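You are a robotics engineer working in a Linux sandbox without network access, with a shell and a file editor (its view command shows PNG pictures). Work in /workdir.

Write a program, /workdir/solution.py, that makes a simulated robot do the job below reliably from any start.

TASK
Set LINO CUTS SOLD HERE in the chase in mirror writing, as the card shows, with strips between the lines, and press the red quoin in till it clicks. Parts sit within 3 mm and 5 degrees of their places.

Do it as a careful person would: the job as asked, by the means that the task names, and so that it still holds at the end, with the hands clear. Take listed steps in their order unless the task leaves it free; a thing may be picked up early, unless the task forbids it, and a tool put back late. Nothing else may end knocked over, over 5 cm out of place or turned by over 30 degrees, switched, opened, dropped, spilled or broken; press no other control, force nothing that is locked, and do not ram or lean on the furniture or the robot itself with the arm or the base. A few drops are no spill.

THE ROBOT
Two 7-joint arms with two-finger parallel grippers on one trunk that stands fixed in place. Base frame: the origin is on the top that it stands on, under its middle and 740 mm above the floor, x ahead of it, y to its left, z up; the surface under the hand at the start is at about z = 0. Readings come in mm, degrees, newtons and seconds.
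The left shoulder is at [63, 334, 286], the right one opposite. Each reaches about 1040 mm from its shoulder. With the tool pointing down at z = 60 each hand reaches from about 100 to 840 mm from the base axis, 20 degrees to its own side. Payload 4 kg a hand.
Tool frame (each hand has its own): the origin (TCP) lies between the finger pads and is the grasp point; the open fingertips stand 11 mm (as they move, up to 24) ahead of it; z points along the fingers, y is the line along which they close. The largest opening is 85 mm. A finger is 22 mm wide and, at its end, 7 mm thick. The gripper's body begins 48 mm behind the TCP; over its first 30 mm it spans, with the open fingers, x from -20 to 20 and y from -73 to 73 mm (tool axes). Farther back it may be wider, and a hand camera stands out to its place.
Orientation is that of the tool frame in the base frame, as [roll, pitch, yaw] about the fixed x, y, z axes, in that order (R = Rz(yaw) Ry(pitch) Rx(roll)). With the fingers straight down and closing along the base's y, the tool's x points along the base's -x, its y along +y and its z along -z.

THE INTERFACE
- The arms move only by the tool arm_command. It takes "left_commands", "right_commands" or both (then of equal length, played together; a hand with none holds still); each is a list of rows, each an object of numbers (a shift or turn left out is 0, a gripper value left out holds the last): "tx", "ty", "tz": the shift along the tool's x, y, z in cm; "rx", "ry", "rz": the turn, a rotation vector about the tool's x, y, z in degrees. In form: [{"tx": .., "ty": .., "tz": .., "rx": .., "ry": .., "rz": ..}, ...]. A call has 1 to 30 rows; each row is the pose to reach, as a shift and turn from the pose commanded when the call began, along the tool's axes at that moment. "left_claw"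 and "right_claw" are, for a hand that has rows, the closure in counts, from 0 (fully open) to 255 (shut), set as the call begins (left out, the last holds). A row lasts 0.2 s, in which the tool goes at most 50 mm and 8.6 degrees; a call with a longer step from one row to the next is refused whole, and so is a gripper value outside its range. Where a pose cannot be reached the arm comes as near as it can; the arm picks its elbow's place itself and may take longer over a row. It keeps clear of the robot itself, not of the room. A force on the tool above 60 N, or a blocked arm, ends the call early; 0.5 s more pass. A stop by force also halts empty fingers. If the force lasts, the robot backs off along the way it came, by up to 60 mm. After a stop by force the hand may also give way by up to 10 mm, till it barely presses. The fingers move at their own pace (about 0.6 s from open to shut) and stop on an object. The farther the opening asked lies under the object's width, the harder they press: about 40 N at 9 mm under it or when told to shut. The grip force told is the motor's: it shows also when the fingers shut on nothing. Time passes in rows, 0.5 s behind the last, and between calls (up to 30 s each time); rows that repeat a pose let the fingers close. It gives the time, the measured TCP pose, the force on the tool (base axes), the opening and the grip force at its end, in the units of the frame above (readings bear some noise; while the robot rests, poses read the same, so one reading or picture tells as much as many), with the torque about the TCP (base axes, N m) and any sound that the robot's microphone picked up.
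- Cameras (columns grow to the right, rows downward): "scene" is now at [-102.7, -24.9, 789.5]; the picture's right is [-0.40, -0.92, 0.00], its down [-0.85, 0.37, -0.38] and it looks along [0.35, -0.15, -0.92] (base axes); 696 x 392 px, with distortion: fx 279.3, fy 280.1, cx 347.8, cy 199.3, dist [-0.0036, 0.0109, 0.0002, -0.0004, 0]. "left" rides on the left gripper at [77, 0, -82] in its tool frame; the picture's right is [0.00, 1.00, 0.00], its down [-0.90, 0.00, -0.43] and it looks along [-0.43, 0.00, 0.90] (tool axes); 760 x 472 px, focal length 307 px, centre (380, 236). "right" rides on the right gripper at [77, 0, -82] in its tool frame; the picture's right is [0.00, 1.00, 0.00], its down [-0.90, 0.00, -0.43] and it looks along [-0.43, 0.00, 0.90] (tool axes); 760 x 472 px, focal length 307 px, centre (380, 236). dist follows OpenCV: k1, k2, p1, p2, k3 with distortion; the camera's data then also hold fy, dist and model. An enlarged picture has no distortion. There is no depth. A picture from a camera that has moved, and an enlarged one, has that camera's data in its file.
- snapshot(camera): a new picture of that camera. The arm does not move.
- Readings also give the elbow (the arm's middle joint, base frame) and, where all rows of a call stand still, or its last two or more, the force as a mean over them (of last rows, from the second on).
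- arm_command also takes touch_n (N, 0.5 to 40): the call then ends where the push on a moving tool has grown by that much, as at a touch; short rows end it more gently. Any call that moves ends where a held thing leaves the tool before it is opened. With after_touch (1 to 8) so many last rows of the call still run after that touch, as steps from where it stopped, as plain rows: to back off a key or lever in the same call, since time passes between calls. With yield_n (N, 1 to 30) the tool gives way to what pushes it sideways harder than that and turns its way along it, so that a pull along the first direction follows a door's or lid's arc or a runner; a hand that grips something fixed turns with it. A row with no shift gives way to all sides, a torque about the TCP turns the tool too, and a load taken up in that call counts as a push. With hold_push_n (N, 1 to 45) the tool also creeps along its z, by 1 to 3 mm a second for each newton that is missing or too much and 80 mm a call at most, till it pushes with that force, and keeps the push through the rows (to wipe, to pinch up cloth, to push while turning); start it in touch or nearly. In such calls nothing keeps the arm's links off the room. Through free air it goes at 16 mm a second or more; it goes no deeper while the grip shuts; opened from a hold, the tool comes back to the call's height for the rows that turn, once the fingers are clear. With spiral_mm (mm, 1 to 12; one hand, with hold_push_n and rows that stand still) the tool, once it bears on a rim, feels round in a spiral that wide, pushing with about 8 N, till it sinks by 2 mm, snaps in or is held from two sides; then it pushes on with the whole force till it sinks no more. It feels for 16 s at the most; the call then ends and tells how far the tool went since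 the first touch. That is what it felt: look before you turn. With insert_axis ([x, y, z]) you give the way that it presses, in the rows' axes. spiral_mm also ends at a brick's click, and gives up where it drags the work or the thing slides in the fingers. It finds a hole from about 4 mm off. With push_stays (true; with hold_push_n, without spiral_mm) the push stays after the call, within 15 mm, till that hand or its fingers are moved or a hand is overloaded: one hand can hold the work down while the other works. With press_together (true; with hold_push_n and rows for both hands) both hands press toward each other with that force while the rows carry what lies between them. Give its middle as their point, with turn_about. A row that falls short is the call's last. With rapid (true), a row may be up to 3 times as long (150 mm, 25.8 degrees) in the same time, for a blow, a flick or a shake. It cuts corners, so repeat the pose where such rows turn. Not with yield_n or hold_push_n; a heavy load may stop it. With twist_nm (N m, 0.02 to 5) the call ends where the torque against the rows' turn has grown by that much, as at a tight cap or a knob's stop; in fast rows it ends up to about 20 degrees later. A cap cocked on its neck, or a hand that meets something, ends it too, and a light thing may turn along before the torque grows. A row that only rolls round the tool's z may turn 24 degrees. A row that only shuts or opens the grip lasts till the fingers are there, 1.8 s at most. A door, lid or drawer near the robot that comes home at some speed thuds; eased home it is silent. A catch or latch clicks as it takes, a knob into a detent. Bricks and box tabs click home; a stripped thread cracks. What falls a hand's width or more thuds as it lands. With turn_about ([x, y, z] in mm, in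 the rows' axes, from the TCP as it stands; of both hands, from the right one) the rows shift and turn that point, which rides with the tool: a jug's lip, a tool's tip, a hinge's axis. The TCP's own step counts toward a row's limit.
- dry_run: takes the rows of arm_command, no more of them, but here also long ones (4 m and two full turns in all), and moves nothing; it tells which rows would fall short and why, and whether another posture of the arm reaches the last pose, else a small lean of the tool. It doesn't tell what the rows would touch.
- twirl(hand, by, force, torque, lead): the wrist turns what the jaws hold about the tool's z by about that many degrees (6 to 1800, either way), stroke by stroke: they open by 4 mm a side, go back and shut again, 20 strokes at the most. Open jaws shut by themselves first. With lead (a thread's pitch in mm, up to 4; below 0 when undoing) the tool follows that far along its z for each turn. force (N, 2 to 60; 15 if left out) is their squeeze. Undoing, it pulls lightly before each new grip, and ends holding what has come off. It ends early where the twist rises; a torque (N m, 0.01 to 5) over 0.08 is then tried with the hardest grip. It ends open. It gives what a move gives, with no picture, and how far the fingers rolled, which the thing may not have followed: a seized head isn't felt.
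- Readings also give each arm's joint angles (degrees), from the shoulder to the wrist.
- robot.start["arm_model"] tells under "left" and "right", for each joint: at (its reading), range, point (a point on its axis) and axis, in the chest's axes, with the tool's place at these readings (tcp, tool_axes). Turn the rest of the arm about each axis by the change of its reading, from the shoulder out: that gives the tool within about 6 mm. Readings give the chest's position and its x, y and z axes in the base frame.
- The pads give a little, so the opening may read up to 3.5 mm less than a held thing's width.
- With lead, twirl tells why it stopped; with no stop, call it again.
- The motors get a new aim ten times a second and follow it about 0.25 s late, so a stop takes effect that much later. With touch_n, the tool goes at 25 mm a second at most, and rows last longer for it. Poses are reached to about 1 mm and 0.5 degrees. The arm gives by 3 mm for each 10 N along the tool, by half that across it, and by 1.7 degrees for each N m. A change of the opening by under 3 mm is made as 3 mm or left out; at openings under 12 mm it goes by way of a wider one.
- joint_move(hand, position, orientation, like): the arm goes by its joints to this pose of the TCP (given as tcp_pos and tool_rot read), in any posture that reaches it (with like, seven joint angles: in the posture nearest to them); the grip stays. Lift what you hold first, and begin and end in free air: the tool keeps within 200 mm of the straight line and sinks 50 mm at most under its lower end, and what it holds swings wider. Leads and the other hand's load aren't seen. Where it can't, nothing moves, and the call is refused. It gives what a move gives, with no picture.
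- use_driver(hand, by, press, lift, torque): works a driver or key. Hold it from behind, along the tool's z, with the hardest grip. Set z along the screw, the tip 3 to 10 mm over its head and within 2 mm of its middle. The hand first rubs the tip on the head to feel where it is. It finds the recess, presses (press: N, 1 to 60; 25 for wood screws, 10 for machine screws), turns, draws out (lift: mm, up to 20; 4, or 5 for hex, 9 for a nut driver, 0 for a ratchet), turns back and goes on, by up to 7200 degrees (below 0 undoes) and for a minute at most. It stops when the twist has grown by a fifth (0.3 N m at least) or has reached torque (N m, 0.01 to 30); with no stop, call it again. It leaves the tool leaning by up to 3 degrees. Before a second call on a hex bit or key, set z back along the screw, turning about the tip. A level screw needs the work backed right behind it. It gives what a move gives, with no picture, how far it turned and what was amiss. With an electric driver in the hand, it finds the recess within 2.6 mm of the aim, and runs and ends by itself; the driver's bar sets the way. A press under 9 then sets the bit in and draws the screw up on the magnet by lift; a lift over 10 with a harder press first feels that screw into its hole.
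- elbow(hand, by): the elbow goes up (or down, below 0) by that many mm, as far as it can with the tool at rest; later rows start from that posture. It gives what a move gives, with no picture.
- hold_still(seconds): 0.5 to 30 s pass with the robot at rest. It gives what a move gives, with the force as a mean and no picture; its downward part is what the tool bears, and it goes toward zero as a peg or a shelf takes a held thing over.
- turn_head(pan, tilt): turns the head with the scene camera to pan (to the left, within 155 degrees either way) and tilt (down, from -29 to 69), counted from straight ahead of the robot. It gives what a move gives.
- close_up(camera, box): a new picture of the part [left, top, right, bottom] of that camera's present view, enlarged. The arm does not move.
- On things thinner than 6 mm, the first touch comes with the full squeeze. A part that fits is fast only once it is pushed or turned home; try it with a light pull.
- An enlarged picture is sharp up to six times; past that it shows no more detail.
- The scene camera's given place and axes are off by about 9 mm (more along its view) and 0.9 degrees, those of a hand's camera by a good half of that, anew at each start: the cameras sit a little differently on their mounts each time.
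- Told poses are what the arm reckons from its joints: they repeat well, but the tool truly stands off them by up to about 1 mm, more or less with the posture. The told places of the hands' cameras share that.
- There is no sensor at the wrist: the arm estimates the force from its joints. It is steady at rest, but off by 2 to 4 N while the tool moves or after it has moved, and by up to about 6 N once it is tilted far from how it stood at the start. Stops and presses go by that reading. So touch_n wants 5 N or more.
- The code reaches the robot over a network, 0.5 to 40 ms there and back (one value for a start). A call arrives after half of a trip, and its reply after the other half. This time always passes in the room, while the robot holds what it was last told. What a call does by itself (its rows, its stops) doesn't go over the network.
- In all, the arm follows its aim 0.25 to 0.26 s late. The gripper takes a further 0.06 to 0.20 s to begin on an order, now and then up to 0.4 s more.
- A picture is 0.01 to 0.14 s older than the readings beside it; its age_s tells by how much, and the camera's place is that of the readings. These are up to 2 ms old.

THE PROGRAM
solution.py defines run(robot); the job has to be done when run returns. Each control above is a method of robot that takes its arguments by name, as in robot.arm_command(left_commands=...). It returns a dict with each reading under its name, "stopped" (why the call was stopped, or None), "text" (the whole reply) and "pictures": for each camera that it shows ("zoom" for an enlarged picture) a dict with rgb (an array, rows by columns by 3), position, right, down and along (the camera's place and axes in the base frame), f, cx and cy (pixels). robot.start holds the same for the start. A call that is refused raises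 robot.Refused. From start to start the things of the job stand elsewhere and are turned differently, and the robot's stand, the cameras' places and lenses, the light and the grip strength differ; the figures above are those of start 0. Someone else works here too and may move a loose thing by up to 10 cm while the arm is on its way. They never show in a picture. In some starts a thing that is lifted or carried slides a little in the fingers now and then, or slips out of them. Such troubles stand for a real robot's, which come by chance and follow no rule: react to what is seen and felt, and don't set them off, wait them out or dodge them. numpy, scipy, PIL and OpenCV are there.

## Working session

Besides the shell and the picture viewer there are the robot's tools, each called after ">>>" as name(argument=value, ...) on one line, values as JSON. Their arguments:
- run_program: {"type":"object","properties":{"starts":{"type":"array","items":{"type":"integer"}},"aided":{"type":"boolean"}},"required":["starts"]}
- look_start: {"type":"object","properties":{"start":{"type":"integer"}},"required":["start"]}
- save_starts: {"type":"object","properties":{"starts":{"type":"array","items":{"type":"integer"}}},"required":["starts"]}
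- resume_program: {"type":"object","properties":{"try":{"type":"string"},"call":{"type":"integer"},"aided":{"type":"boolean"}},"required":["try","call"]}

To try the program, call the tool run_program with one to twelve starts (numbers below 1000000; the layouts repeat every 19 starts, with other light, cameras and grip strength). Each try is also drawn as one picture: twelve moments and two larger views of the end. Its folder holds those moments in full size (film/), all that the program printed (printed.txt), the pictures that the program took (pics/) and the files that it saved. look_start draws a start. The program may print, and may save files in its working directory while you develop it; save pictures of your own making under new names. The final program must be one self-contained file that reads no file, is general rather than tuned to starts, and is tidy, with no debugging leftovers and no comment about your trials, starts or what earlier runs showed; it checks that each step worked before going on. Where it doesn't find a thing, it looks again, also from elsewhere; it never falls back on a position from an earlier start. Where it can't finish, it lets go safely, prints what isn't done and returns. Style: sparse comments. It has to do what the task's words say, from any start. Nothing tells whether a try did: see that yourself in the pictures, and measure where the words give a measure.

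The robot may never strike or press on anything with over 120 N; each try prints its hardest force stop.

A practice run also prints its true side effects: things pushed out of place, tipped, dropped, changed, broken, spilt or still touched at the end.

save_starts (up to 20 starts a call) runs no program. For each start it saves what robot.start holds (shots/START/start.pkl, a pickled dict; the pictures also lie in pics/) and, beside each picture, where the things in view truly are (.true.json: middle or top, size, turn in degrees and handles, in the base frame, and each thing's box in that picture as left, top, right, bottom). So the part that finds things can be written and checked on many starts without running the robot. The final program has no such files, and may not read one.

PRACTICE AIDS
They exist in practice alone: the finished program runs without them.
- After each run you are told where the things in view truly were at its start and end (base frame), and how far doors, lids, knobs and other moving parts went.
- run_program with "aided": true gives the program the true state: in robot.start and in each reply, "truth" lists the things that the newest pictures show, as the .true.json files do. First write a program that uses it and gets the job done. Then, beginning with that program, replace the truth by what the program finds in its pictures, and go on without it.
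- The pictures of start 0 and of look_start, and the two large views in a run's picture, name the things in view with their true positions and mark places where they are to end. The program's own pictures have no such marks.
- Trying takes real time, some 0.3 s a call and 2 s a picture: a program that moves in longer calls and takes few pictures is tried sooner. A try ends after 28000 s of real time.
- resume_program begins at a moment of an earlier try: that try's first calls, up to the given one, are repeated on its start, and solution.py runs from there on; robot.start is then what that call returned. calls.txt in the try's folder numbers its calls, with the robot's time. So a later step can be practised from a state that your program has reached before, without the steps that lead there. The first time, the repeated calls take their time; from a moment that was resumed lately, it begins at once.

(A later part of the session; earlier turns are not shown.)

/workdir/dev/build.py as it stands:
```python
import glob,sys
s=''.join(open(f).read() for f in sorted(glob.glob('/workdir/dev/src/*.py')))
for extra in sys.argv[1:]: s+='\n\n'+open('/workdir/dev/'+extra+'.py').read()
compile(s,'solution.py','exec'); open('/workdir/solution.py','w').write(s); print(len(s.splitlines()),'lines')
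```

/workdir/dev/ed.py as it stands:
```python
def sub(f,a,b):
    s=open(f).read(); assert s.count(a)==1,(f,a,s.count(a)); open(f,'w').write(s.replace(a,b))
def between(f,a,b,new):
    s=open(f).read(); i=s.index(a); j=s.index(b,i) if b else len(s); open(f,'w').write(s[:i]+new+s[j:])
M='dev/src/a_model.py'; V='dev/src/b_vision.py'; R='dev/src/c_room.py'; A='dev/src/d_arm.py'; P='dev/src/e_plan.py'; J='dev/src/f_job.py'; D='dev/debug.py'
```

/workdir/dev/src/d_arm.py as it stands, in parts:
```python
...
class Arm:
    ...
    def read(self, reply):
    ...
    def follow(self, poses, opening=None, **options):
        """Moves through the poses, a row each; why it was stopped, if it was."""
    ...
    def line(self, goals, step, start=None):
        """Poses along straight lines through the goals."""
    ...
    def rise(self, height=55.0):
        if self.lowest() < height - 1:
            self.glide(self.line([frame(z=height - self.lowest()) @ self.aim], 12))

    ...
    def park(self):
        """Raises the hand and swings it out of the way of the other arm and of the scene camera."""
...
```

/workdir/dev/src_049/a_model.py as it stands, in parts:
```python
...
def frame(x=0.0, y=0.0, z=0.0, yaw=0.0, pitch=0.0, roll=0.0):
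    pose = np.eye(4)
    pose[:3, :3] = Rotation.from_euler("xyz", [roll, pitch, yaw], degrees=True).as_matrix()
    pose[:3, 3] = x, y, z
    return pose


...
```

```bash
cd /workdir && sed -n '/approach right I/,$p' runs/053_start369/log.txt | cut -c1-170 | head -32; python3 dev/build.py debug res369 forcedrag
```

```text
[30 52s] approach right I [ 545.4 -382.5    0.    58.9] tool [ 544. -374.   34.   75.  -22.   -4.] open 54
[31 55s]     r 5 {'right_claw': 94} [253.7, -620.5, 306.8] [-179.2, -0.4, -73.6] F [-1.3, 1.0, -0.5] gap 54.3 q [-34   6  26 101  -3  73 -13] 
[32 56s]     r 5 {'right_claw': 94} [354.4, -512.3, 224.6] [-178.5, -0.6, -72.4] F [-0.9, -1.5, -0.2] gap 54.3 q [-19  10  16 113  -4  57 -35] 
[33 56s]     r 5 {'right_claw': 94} [444.2, -415.4, 151.0] [-177.6, -1.3, -71.4] F [-0.9, 0.4, -1.0] gap 54.3 q [ -7  21   8 113  -4  44 -54] 
[34 57s]     r 4 {'right_claw': 94} [488.0, -372.6, 87.4] [177.9, -19.1, -73.2] F [0.3, -0.5, -1.4] gap 54.3 q [ 23  34  22 112  13  34 -89] 
[35 58s]     elbow [  11   34    5  111   28   38 -104] [488.1, -372.3, 87.0] 
[36 59s]     r 4 {'touch_n': 12, 'right_claw': 94} [519.2, -370.2, 76.5] [-176.5, -21.9, -90.4] F [-0.7, -1.4, -1.3] gap 54.3 q [  16   38   10  106   26   39 -119] 
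[37 60s]     r 4 {'touch_n': 12, 'right_claw': 94} [543.8, -374.0, 75.1] [-170.2, -20.1, -106.9] F [0.9, -0.9, -1.0] gap 54.3 q [  18   41   14  101   21   40 -129] 
[38 61s] approach -> True [ 545.4 -382.5    0.    58.9] slant 0.0
[39 62s]     r 3 {'touch_n': 12} [543.7, -373.8, 61.3] [-170.2, -20.1, -106.9] F [1.3, -0.3, 0.8] gap 54.3 q [  18   42   14  102   21   38 -129] 
[40 63s]     r 8 {'touch_n': 8} [544.1, -373.6, 33.4] [-170.2, -20.1, -106.9] F [2.2, -1.0, 1.3] gap 54.3 q [  18   46   15  102   21   34 -131] 
[41 64s]     r 3 {'right_claw': 201} [544.5, -373.5, 33.8] [-170.1, -20.0, -106.9] F [3.1, -1.7, 2.9] gap 30.4 q [  18   46   15  102   21   34 -131] 
[41 64s] put_down 
[42 66s]     r 5 {'touch_n': 12} [544.3, -373.7, 75.4] [-170.1, -20.0, -107.0] F [1.7, 0.1, -3.0] gap 30.4 q [  17   41   13  101   21   40 -129] 
[43 81s]     r 5 {'touch_n': 12} [460.0, -291.3, 77.8] [176.2, -1.1, -95.8] F [1.2, -2.0, -1.6] gap 30.0 q [   2   34   -6  109    5   42 -106] 
[44 82s]     r 5  [375.1, -208.6, 80.6] [169.2, 21.3, -88.5] F [-0.2, 0.3, 0.2] gap 30.0 q [-17  36 -26 118 -10  39 -84] 
[45 83s]     elbow [-12  34 -19 118 -17  40 -78] [375.4, -208.6, 80.5] 
[46 85s]     r 5  [364.4, -166.0, 79.5] [-177.9, 23.3, -53.6] F [-0.1, -4.3, 0.5] gap 30.0 q [-11  36 -28 119 -10  36 -59] 
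[47 86s]     elbow [ -6  34 -20 119 -18  37 -51] [364.4, -166.4, 79.5] 
[48 87s]     r 5  [351.7, -120.2, 78.7] [-165.3, 18.2, -16.4] F [1.2, -0.6, -1.5] gap 30.0 q [ -5  37 -30 118  -9  34 -32] 
[49 89s]     elbow [ 17  33   0 119 -35  41  -6] [351.5, -120.1, 78.6] 
[50 90s]     r 5  [338.1, -73.7, 77.5] [-158.2, 7.1, 18.5] F [-0.4, -2.2, -2.0] gap 30.0 q [ 17  34 -11 118 -29  37  16] 
[51 91s]     r 5  [325.1, -26.8, 77.0] [-158.1, -5.5, 51.4] F [1.9, 0.0, 0.0] gap 30.0 q [ 18  36 -20 114 -20  34  35] 
[52 92s]     elbow [ 26  35  -8 115 -30  37  45] [325.1, -26.8, 77.2] 
[53 94s]     r 5  [312.3, 19.4, 76.3] [-164.5, -16.2, 85.7] F [0.1, -1.5, -1.8] gap 30.0 q [ 27  38 -16 110 -22  35  66] 
[54 95s]     elbow [ 36  36  -2 111 -34  39  78] [312.1, 19.0, 76.2] 
[55 96s]     r 4  [305.2, 42.7, 75.8] [-170.2, -19.8, 104.1] F [0.4, 0.1, -1.1] gap 30.0 q [ 37  37  -6 109 -31  38  89] 
[56 97s]     r 4  [305.3, 42.7, 45.5] [-170.1, -19.8, 104.1] F [-0.1, 1.0, -0.5] gap 30.0 q [ 36  41  -8 109 -32  34  91] 
[57 99s]     r 7 {'touch_n': 6} [305.3, 43.1, 33.7] [-170.1, -19.8, 104.1] F [-1.4, 1.4, -0.6] gap 30.0 q [ 36  43  -8 110 -32  32  92] 
[58 100s]     r 3 {'right_claw': 130} [305.2, 43.1, 33.7] [-170.1, -19.8, 104.1] F [-1.3, 1.4, -0.4] gap 42.0 q [ 36  43  -8 110 -32  32  92] 
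[59 101s]     r 6  [305.4, 42.5, 84.0] [-170.2, -19.8, 104.1] F [-0.1, -1.0, -2.2] gap 42.0 q [ 37  36  -6 108 -30  39  88] 
[59 101s] put_down -> [300.  50.   0. -90.] slant 0
2198 lines
```

>>> resume_program(try="049_start369", call=157)

```text
start 369: the program ran to its end; ended at 695 s after 203 calls; force stops 0; side effects: none; picture: runs/054_start369/film.png
truly, at the start (base frame, mm): type chase middle [300.0, -138.0, 9.0], turned -88.0 degrees; letter i block middle [545.0, -381.0, 12.0], turned 59.0 degrees; letter n block middle [159.0, 141.0, 12.0], turned 72.0 degrees; letter o block middle [499.0, -328.0, 12.0], turned -75.0 degrees; spacing strip middle [414.0, 2.0, 6.0], turned -94.0 degrees; letter c block middle [140.0, 41.0, 12.0], turned 157.0 degrees; letter u block middle [357.0, -13.0, 12.0], turned 77.0 degrees; letter t block middle [189.0, -435.0, 12.0], turned 53.0 degrees; letter s block middle [334.0, 277.0, 12.0], turned -144.0 degrees; spacing strip middle [409.0, 138.0, 6.0], turned -80.0 degrees; letter s block middle [200.0, -254.0, 12.0], turned 92.0 degrees; letter o block middle [75.0, -232.0, 12.0], turned 12.0 degrees; letter l block middle [443.0, -297.0, 12.0], turned 91.0 degrees; letter d block middle [368.0, -371.0, 12.0], turned 24.0 degrees; spacing strip middle [260.0, -358.0, 6.0], turned -76.0 degrees; letter h block middle [313.0, -253.0, 12.0], turned 137.0 degrees
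truly, at the end (base frame, mm): type chase middle [300.0, -138.0, 9.0], turned -88.0 degrees; letter l block middle [136.0, -424.0, 12.0], turned -159.0 degrees; letter i block middle [365.0, -154.0, 18.0], turned -88.0 degrees; letter n block middle [159.0, 141.0, 12.0], turned 72.0 degrees; letter o block middle [225.0, -26.0, 12.0], turned 134.0 degrees; spacing strip middle [414.0, 2.0, 6.0], turned -94.0 degrees; letter c block middle [140.0, 41.0, 12.0], turned 157.0 degrees; letter u block middle [357.0, -13.0, 12.0], turned 77.0 degrees; letter t block middle [189.0, -435.0, 12.0], turned 53.0 degrees; letter s block middle [334.0, 277.0, 12.0], turned -144.0 degrees; spacing strip middle [409.0, 138.0, 6.0], turned -80.0 degrees; letter s block middle [200.0, -254.0, 12.0], turned 92.0 degrees; letter o block middle [75.0, -232.0, 12.0], turned 12.0 degrees; letter l block middle [366.0, -174.0, 18.0], turned -88.0 degrees; letter d block middle [368.0, -371.0, 12.0], turned 24.0 degrees; spacing strip middle [260.0, -358.0, 6.0], turned -76.0 degrees
Not done: enough. Not in place: N, O, strip, C, U, T, S, strip, S, O, L, D, strip, H, E, R, E, quoin.
calls 203, 412 s
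```

```bash
cd /workdir && sed -n '/drag I/,$p' runs/054_start369/log.txt | cut -c1-170 | head -32; grep -o "I([^)]*)" runs/054_start369/log.txt | uniq
```

```text
[28 47s] drag I [ 545.42 -382.54   10.  ] doubt -4.0
[29 80s]     l 3 {'left_claw': 255} [162.8, 715.9, 378.7] [179.8, -0.2, -14.9] F [2.2, -4.2, 1.8] gap 0.0 q [-39  14  49  81 -11  90 102] 
[30 82s]     elbow [-62  12  17  80  -4  89  94] [162.9, 715.9, 378.9] 
[31 83s]     l 5  [208.1, 572.1, 337.5] [179.8, -1.8, -25.1] F [-0.6, -0.4, 0.2] gap 0.0 q [-51  -4   9 104  -1  79  86] 
[32 84s]     l 5  [258.9, 412.7, 292.4] [-179.7, -3.6, -36.5] F [-0.1, -1.1, 0.2] gap 0.0 q [-43 -13 -12 120  -6  71  70] 
[33 86s]     l 5  [309.9, 254.9, 247.5] [-178.2, -5.6, -48.0] F [-1.8, -1.6, 1.4] gap 0.0 q [-32  -8 -40 124  -8  57  44] 
[34 87s]     l 5  [360.3, 93.0, 201.3] [-176.3, -6.9, -59.5] F [0.2, 0.3, 0.8] gap 0.0 q [  0  19 -50 114  22  48  -2] 
[35 88s]     elbow [  6  16 -40 114  17  47   4] [360.3, 94.9, 202.2] 
[36 89s]     l 5  [410.3, -65.6, 156.8] [-173.7, -7.6, -71.0] F [0.4, -0.1, -0.3] gap 0.0 q [ 29  36 -34  93  31  51  -4] 
[37 90s]     elbow [45 32 -8 94 10 46 12] [410.3, -64.7, 157.6] 
[38 92s]     l 5  [448.6, -184.6, 124.0] [-171.5, -8.6, -76.8] F [-0.7, 0.5, 0.1] gap 0.0 q [51 47 -8 71 13 52 13] 
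[39 93s]     l 5  [472.1, -263.9, 99.9] [-173.4, -21.9, -51.6] F [0.5, -0.9, -1.7] gap 0.0 q [ 61  53   3  66  10  41 -16] 
[40 94s]     l 5  [496.4, -342.4, 76.9] [172.5, -32.9, -21.9] F [-2.1, 0.0, 0.8] gap 0.0 q [ 69  62  15  58   5  32 -44] 
[41 96s]     l 5 {'touch_n': 12} [515.0, -366.4, 71.1] [176.9, -34.2, -31.1] F [-1.2, -2.8, -0.1] gap 0.0 q [ 66  66  13  49   6  35 -37] 
[42 97s]     l 5 {'touch_n': 12} [537.5, -368.2, 72.7] [-168.2, -27.0, -66.5] F [0.0, -1.2, -1.5] gap 0.0 q [58 70  0 35 11 47  0] 
[43 98s]     l 5 {'touch_n': 12} [537.2, -371.8, 71.2] [-152.7, -21.8, -90.8] F [-0.1, -1.4, -0.3] gap 0.0 q [61 69  2 42 19 39 13] 
[44 99s]     l 4 {'touch_n': 12} [535.3, -374.1, 68.9] [-140.0, -10.0, -110.6] F [-0.8, -1.3, -4.4] gap 0.0 q [65 68  7 50 29 30 21] 
[45 100s]     l 4 {'touch_n': 12} [533.7, -376.5, 67.0] [-134.7, 0.0, -120.1] F [0.0, -0.1, -1.7] gap 0.0 q [69 68 12 53 35 26 25] 
[46 103s]     l 15 {'touch_n': 6} [534.6, -377.0, 43.4] [-134.5, -0.1, -120.1] F [0.7, -0.5, 3.2] gap 0.0 q [70 70 14 53 36 24 22] 
[47 104s]     l 5 {'touch_n': 12} [534.6, -375.8, 77.8] [-134.9, 0.1, -120.0] F [-0.8, 2.4, -3.0] gap 0.0 q [69 67 11 53 35 28 26] 
[47 104s] drag -> True
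[47 104s] search ['I']
[48 106s]     l 5  [526.5, -372.9, 78.7] [-141.6, -20.0, -97.5] F [4.4, -1.1, -3.3] gap 0.0 q [69 66 14 53 25 28  4] 
[49 108s]     l 5  [515.8, -371.0, 79.6] [-159.7, -35.6, -65.2] F [-0.2, -1.0, -1.2] gap 0.0 q [ 70  65  17  54  14  29 -20] 
[50 109s]     l 5  [506.1, -366.6, 80.2] [173.3, -36.9, -23.8] F [1.4, -2.8, -1.4] gap 0.0 q [ 71  65  20  54   2  30 -43] 
[51 110s]     elbow [ 68  64  13  54  14  31 -50] [507.1, -366.5, 80.5] 
[52 111s]     l 5  [491.5, -326.7, 91.9] [176.6, -31.2, -28.4] F [0.8, -1.9, -2.0] gap 0.0 q [ 65  59   8  59  13  35 -43] 
[53 112s]     l 5  [467.7, -248.2, 116.3] [-172.2, -19.6, -56.6] F [1.9, -1.9, -2.3] gap 0.0 q [ 56  51  -4  67  17  44 -14] 
[54 113s]     l 5  [446.2, -177.7, 137.4] [-171.6, -7.8, -79.1] F [1.1, -1.5, -1.3] gap 0.0 q [ 48  46 -14  71  19  54  12] 
[55 114s]     elbow [55 46  0 71  5 53 21] [446.1, -177.8, 137.1] 
[56 115s]     l 5  [409.5, -58.3, 169.4] [-177.6, -9.6, -46.4] F [-0.4, -0.7, -1.5] gap 0.0 q [54 30  7 94 -1 47 -2] 
[57 116s]     l 5  [367.1, 72.4, 205.5] [177.0, -7.7, -10.3] F [-0.2, -2.4, -0.8] gap 0.0 q [ 54  14  16 112  -4  46 -26] 
I(545,-383,59)
I(546,-383,59)
I(544,-382,59)
I(515,-330,59)
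```

```bash
cd /workdir && grep -E "touch_n': 6" runs/054_start369/log.txt | cut -c1-150; grep -n "def drag" -A16 dev/src/f_job.py; ls runs | tail -3
```

```text
[46 103s]     l 15 {'touch_n': 6} [534.6, -377.0, 43.4] [-134.5, -0.1, -120.1] F [0.7, -0.5, 3.2] gap 0.0 q [70 70 14 53 36 24 22] 
[93 207s]     l 15 {'touch_n': 6} [536.1, -377.6, 43.5] [-134.8, -0.1, -119.8] F [-0.1, -1.8, 3.7] gap 0.0 q [ 60  71 -11  51  67  34   9] 
[140 308s]     l 15 {'touch_n': 6} [533.0, -376.5, 43.6] [-135.1, -0.3, -120.0] F [0.7, -2.3, 1.6] gap 0.0 q [62 70 -7 52 63 32 10] {'stopped': "stopp
[181 379s]     r 7 {'touch_n': 6} [300.0, 49.8, 32.8] [179.9, 0.1, 179.9] F [-1.2, 0.2, 3.1] gap 30.0 q [ 50  42 -12 105  14  34 109] 
340:    def drag(self, part):
341-        """Draws a part out of a tight place with the shut fingertips on its top; whether there is a way."""
342-        tools, shifts = dragging_tools(part), self.room.ways_out(part)
343-        plan = next(filter(None, (self.prepare_slide(tools, shifts, 0, part, spare) for spare in (9, 6, 3, 0))), None)
344-        if plan:
345-            arm, (tool, shift) = self.active, plan
346-            self.room.loose.remove(part)
347-            if arm.follow(arm.line([frame(z=-7) @ tool], 2), touch_n=6):
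348-                pressed = frame(z=-2) @ arm.aim
349-                arm.follow(arm.line([pressed, frame(*shift) @ pressed], 3), touch_n=25)
350-            arm.rise()
351-        return bool(plan)
352-
353-    def shift_chase(self):
354-        """Slides the chase to where the hands reach all the places that are left in it; whether there is a way."""
355-        room, slots = self.room, self.remaining()
356-        shifts = (shift for shift in room.chase_shifts() if all(self.in_reach(slot, shift) for slot in slots))
052_start369
053_start369
054_start369
```

```bash
cd /workdir && cat > /tmp/e7.py <<'EOF'
exec(open('/workdir/dev/ed.py').read())
sub(J,'''            if arm.follow(arm.line([frame(z=-7) @ tool], 2), touch_n=6):
                pressed = frame(z=-2) @ arm.aim
                arm.follow(arm.line([pressed, frame(*shift) @ pressed], 3), touch_n=25)
            arm.rise()
''','''            if arm.follow(arm.line([frame(z=-11) @ tool], 2), touch_n=6):
                pressed = frame(z=-2) @ arm.aim
                arm.follow(arm.line([pressed, frame(*shift) @ pressed], 3), touch_n=25)
            arm.park()
''')
EOF
python3 /tmp/e7.py; awk 'length>120' dev/src/*.py; python3 dev/build.py debug res369 forcedrag
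```

```text
2198 lines
```

>>> resume_program(try="049_start369", call=157)

```text
start 369: the program ran to its end; ended at 496 s after 113 calls; force stops 0; side effects: none; picture: runs/055_start369/film.png
truly, at the start (base frame, mm): type chase middle [300.0, -138.0, 9.0], turned -88.0 degrees; letter i block middle [545.0, -381.0, 12.0], turned 59.0 degrees; letter n block middle [159.0, 141.0, 12.0], turned 72.0 degrees; letter o block middle [499.0, -328.0, 12.0], turned -75.0 degrees; spacing strip middle [414.0, 2.0, 6.0], turned -94.0 degrees; letter c block middle [140.0, 41.0, 12.0], turned 157.0 degrees; letter u block middle [357.0, -13.0, 12.0], turned 77.0 degrees; letter t block middle [189.0, -435.0, 12.0], turned 53.0 degrees; letter s block middle [334.0, 277.0, 12.0], turned -144.0 degrees; spacing strip middle [409.0, 138.0, 6.0], turned -80.0 degrees; letter s block middle [200.0, -254.0, 12.0], turned 92.0 degrees; letter o block middle [75.0, -232.0, 12.0], turned 12.0 degrees; letter l block middle [443.0, -297.0, 12.0], turned 91.0 degrees; letter d block middle [368.0, -371.0, 12.0], turned 24.0 degrees; spacing strip middle [260.0, -358.0, 6.0], turned -76.0 degrees; letter h block middle [313.0, -253.0, 12.0], turned 137.0 degrees
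truly, at the end (base frame, mm): type chase middle [300.0, -138.0, 9.0], turned -88.0 degrees; letter l block middle [136.0, -424.0, 12.0], turned -159.0 degrees; letter i block middle [365.0, -154.0, 18.0], turned -88.0 degrees; letter n block middle [159.0, 141.0, 12.0], turned 72.0 degrees; letter o block middle [225.0, -26.0, 12.0], turned 134.0 degrees; spacing strip middle [414.0, 2.0, 6.0], turned -94.0 degrees; letter c block middle [140.0, 41.0, 12.0], turned 157.0 degrees; letter u block middle [357.0, -13.0, 12.0], turned 77.0 degrees; letter t block middle [189.0, -435.0, 12.0], turned 53.0 degrees; letter s block middle [334.0, 277.0, 12.0], turned -144.0 degrees; spacing strip middle [409.0, 138.0, 6.0], turned -80.0 degrees; letter s block middle [200.0, -254.0, 12.0], turned 92.0 degrees; letter o block middle [75.0, -232.0, 12.0], turned 12.0 degrees; letter l block middle [366.0, -174.0, 18.0], turned -88.0 degrees; letter d block middle [368.0, -371.0, 12.0], turned 24.0 degrees; spacing strip middle [260.0, -358.0, 6.0], turned -76.0 degrees
Not done: enough. Not in place: N, O, strip, C, U, T, S, strip, S, O, L, D, strip, H, E, R, E, quoin.
calls 113, 199 s
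```

```bash
cd /workdir && sed -n '/drag I/,$p' runs/055_start369/log.txt | cut -c1-170 | sed -n 12,30p; grep -o "I([^)]*)" runs/055_start369/log.txt | uniq; export OMP_NUM_THREADS=1; nohup python3 dev/t106.py $(for i in $(seq 0 18); do echo $i:$((i+1)); done) > /tmp/all.txt 2>&1 &
```

```text
[39 85s]     l 5  [473.5, -263.1, 101.8] [-173.5, -22.1, -51.1] F [0.0, 0.8, -0.3] gap 0.0 q [ 61  53   4  66   9  40 -15] 
[40 86s]     l 5  [497.6, -342.0, 78.0] [172.8, -33.3, -21.9] F [-0.3, 0.9, -0.7] gap 0.0 q [ 69  62  16  58   4  31 -44] 
[41 88s]     l 5 {'touch_n': 12} [516.4, -366.1, 70.8] [176.6, -34.1, -31.1] F [-2.5, -1.0, 0.0] gap 0.0 q [ 66  66  13  49   5  35 -36] 
[42 90s]     l 5 {'touch_n': 12} [537.4, -368.7, 72.4] [-168.1, -27.1, -66.4] F [0.0, -2.6, -0.3] gap 0.0 q [59 71  1 35 10 47  0] 
[43 91s]     l 5 {'touch_n': 12} [538.8, -371.6, 70.6] [-152.8, -21.9, -90.8] F [0.2, -1.3, -2.4] gap 0.0 q [61 69  2 42 18 39 14] 
[44 92s]     l 4 {'touch_n': 12} [536.6, -374.5, 68.4] [-140.3, -10.0, -110.3] F [0.1, -3.9, 0.7] gap 0.0 q [65 68  8 49 28 31 22] 
[45 93s]     l 4 {'touch_n': 12} [535.5, -376.6, 65.9] [-134.9, 0.2, -120.1] F [-0.8, -1.6, -2.5] gap 0.0 q [69 68 12 52 34 27 26] 
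[46 96s]     l 17 {'touch_n': 6} [535.6, -377.4, 43.4] [-134.9, 0.1, -120.0] F [0.2, -1.1, -1.0] gap 0.0 q [69 70 13 52 34 25 24] {'stopped': "stopped in row 16 (left han
[47 99s]     l 12 {'touch_n': 25} [522.1, -352.3, 43.3] [-134.7, 0.1, -120.1] F [1.5, -3.6, 1.8] gap 0.0 q [72 67 18 62 36 19 19] 
[48 101s]     l 11 {'touch_n': 25} [506.0, -325.0, 43.2] [-134.7, 0.0, -120.0] F [2.0, -3.8, 2.8] gap 0.0 q [76 64 23 71 36 13 14] 
[49 102s]     l 4  [505.4, -324.3, 77.2] [-134.9, 0.1, -120.0] F [0.5, -1.2, -1.8] gap 0.0 q [75 60 20 71 37 17 18] 
[50 104s]     elbow [71 60 12 71 51 20  7] [505.4, -324.4, 77.0] 
[51 105s]     l 5  [497.0, -321.7, 78.5] [-141.3, -20.1, -98.0] F [-0.3, -2.2, -1.1] gap 0.0 q [ 72  59  14  72  40  19 -12] 
[52 106s]     l 5  [487.5, -318.2, 79.1] [-160.2, -35.5, -64.9] F [1.3, -1.5, -2.4] gap 0.0 q [ 72  58  16  72  26  19 -31] 
[53 106s]     elbow [ 72  58  16  72  26  19 -31] [487.4, -318.2, 79.1] 
[54 107s]     l 5  [477.7, -314.7, 80.9] [173.7, -37.1, -23.7] F [0.7, -1.7, -3.1] gap 0.0 q [ 73  57  18  72  12  20 -51] 
[55 108s]     elbow [ 67  56   6  72  35  23 -68] [477.9, -314.7, 80.4] 
[56 110s]     l 5  [462.5, -275.6, 92.3] [176.5, -31.5, -28.4] F [1.5, -2.8, -1.4] gap 0.0 q [ 62  52  -1  76  33  28 -59] 
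[57 111s]     l 5  [439.1, -196.8, 115.8] [-172.1, -19.4, -56.6] F [-0.5, -2.5, -1.4] gap 0.0 q [ 49  45 -17  81  33  40 -27] 
I(545,-383,59)
I(516,-333,58)
```

```bash
cd /workdir; sed -e 's/park\[[^]]*\]//g' /tmp/all.txt | cut -c1-400 | head -80; wc -l /tmp/all.txt; pgrep -af t106
```

```text
0 [0. 0. 0.] [0. 0. 0.]   cal5 cal5 lL/10 lL lI/10 lI rN/10 rN lO ls rC rU lT rS rs rS rO rO rL/20 rL rD rs - lE lR lE rq | len 12886 high 0 top 100 rows 2999 calls 334 cpu 31
   near:
1 [0. 0. 0.] [ 0. 30.  0.]   cal5 cal5 rL rI lN lO ls rC/22 rC lU rT/10 rT rS rs rS/10 rS rO rL rD ls lH lE - - lq/30 lq | len 9321 high 0 top 97 rows 2802 calls 324 cpu 28
   near:
2 [  0. -30. -30.] [ 0. 30.  0.]   cal5 rL/20 rL rI rN rO rs rC rU rT rS rs rs rS rO/50 rO rL/20 rL rD rs/10 rs - rE rR - - | len 9072 high 0 top 93 rows 2464 calls 304 cpu 19
   near:
3 [0. 0. 0.] [0. 0. 0.]   cal5 cal5 - - rN rO/20 lO ls lC lU rT lS ls lS/20 lS rO/10 lO - rD ls lH/10 lH lE lR - rq survey lq/45 lq | len 9313 high 20 top 209 rows 2848 calls 330 cpu 54
   near:
4 [0. 0. 0.] [0. 0. 0.]   cal5 cal5 rL lI lN rO ls lC/10 lC lU rT rS ls rS/10 lS rO lO rL/10 lL lD ls/10 ls - lE lR - rq lq | len 12247 high 0 top 136 rows 3175 calls 346 cpu 40
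   near:
5 [0. 0. 0.] [0. 0. 0.]   cal5 cal5 rL - rN rO rs rC/10 rC lU - lS ls lS rO lO rL/10 lL - rs ls rH/10 lH rE lE lR - rq lq | len 10340 high 12 top 168 rows 3017 calls 344 cpu 49
   near:
6 [0. 0. 0.] [ -0. -60.   0.]   cal5 cal5 rL rI lN lO ls lC/10 lC lU rT lS rs rS/10 rS rO lL lD ls rH rE - - rq | len 10508 high 0 top 97 rows 2640 calls 293 cpu 25
   near:
7 [0. 0. 0.] [0. 0. 0.]   cal5 cal5 rL rI lN lO rs lC rU/10 rU rT rS rs rS lO/30 rO lL rD/10 rD ls - rE - - lq/30 lq | len 11797 high 0 top 112 rows 2905 calls 339 cpu 31
   near:
8 [0. 0. 0.] [0. 0. 0.]   cal5 cal5 rL rO/10 rI/22 rI rN/10 rN rO ls lC lU rT/20 rT rS ls lS lO/40 lO - rD ls lH lE lR - lq/45 lq | len 11619 high 0 top 122 rows 3037 calls 375 cpu 60
   near: 7.5! 1.8g 1.8g 2.1g 2.1! 1.5g 1.9g 7.5!
9 [ 30. -30.   0.] [-30.   0.   0.]   cal5 rL rI/20 rI rN rO rs rC rC rU rT/20 rT rS rs rS/10 rS rO/60 rO rL rD rs - rE - - rq/22 rq | len 11561 high 3 top 155 rows 2569 calls 324 cpu 25
   near:
10 [0. 0. 0.] [-30.  60.   0.]   cal5 cal5 rL rI lN lN lO ls lC rU lT/10 lT lS rs rS lO/20 rO rL/20 rL rD ls - - - - lq/30 lq | len 10334 high 6 top 163 rows 2911 calls 327 cpu 42
   near:
11 [0. 0. 0.] [0. 0. 0.]   cal5 cal5 rL rI rN rO rs rC rU lT/10 lT lS ls rS/10 lS rO/20 lO lL lD rs - rE - - lq/45 lq | len 9433 high 0 top 122 rows 2664 calls 309 cpu 33
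   near:
12 [ -0. -30.   0.] [ 0. 30.  0.]   cal5 rL rI/20 rI rN rO rs rC rU rT rS rs rS rO/30 rO rL/50 rL rD rs rH rE rR - - | len 10347 high 0 top 89 rows 2317 calls 303 cpu 24
   near:
13 [0. 0. 0.] [0. 0. 0.]   cal5 cal5 rL rI lN rO rs lC/10 rC rU rT rS rs lS rO lL rD ls - rE lR - rq | len 9232 high 0 top 112 rows 2469 calls 338 cpu 16
   near:
14 [0. 0. 0.] [ 0. 30.  0.]   cal5 cal5 lL lI lN rO rs rC lU lT rT rS rs lS lO lL/10 rL lD/10 rD rs - rE - - rq/6 | len 9032 high 0 top 97 rows 2769 calls 295 cpu 29
   near:
15 [0. 0. 0.] [0. 0. 0.]   cal5 cal5 rL lI lN rO rs lC/10 lC lU lT rS rs rS lO/10 lO - lD ls lH rE/10 lE lR - lq/45 lq | len 11118 high 28 top 301 rows 2760 calls 328 cpu 46
   near:
16 [0. 0. 0.] [-0. 90. -0.]   cal5 cal5 rL lI rN rO rs lC lU lT lS ls - lO/10 rO rL rD rs rH rE lR - rq/30 rq | len 10941 high 0 top 91 rows 2690 calls 303 cpu 25
   near:
17 [  0. -30.   0.] [ 0. 30.  0.]   cal5 rL rI/20 rI rN rO rs rC rU rT/40 rT rS rs rS rO rL/20 rL rD/10 rD rs rH rE rR - rL/30 rq/31 rq | len 11793 high 0 top 93 rows 2980 calls 388 cpu 33
   near: 5.3g
18 [0. 0. 0.] [0. 0. 0.]   cal5 cal5 lL rI lN/20 lN rO rs lC/20 lC rU rT rS/20 rS rs lS/30 lS rO rL/10 rL rD rs lH lE - lE rq/45 lq | len 10533 high 23 top 278 rows 3017 calls 454 cpu 47
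   near:
38 /tmp/all.txt
```

```bash
cd /workdir; cat dev/build.py; wc -l dev/src/*.py; awk 'length>120' dev/src/*.py; cat dev/t106.py
```

```text
import glob,sys
s=''.join(open(f).read() for f in sorted(glob.glob('/workdir/dev/src/*.py')))
for extra in sys.argv[1:]: s+='\n\n'+open('/workdir/dev/'+extra+'.py').read()
compile(s,'solution.py','exec'); open('/workdir/solution.py','w').write(s); print(len(s.splitlines()),'lines')
   306 dev/src/a_model.py
   482 dev/src/b_vision.py
   178 dev/src/c_room.py
   325 dev/src/d_arm.py
   159 dev/src/e_plan.py
   656 dev/src/f_job.py
  2106 total
# dense true clearance of all rows in the mock, per layout, with the card mis-estimated
exec(open('/workdir/dev/mock.py').read().split("if __name__")[0])
_world=world; TRUE={}; WORST=[]; _ac=Fake.arm_command
def world(s):
    B,W,O,parts=_world(s); B=dict(B)
    if 'card' not in B: B['card']=frame(*{2:(842,190),9:(847,191),12:(806,182),17:(838,195)}[s])
    if s==8: B['card']=frame(494,-489,0,-90.7); B['sheet']=frame(498,-63,0,-96.5)
    TRUE['b']=board_boxes(B,0)+[box(W,(-3000,0,-1000),(3000,1000,3000),0)]
    B={k:frame(*(ERR.uniform(-4,4,2) if SEED else (0,0)))@v for k,v in B.items()}
    return B,W,O,parts
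def ac(s,**k):
    h='left' if 'left_commands' in k else 'right'; a=s.T[h]; P=[]; prev=a; gap=s.gap[h]
    for r in k[h+'_commands']:
        T=a@twist(np.array([r[x] for x in('tx','ty','tz','rx','ry','rz')])*[10,10,10,1,1,1]); d=untwist(relative(prev,T)); P+=[prev@twist(d*f) for f in np.linspace(0,1,8)[1:]]; prev=T
    out=_ac(s,**k); g=clearances(h,P,hand_shape(s.gap[h]),TRUE['b'])[:,LIMITS:-1].min()
    if g<8 and s.calls>6: WORST.append(f"{g:.1f}{'g' if 'touch_n' in k else '!'}")
    return out
Fake.arm_command=ac
for a in sys.argv[1:]:
    s,_,SEED=a.partition(':'); SEED=int(SEED or 0); ERR=np.random.default_rng(SEED); WORST.clear()
    try: mock(int(s))
    except Exception as e: globals().pop('print',0); print(s,'TROUBLE',repr(e),*LOG)
    print('   near:',*WORST,flush=True)
```

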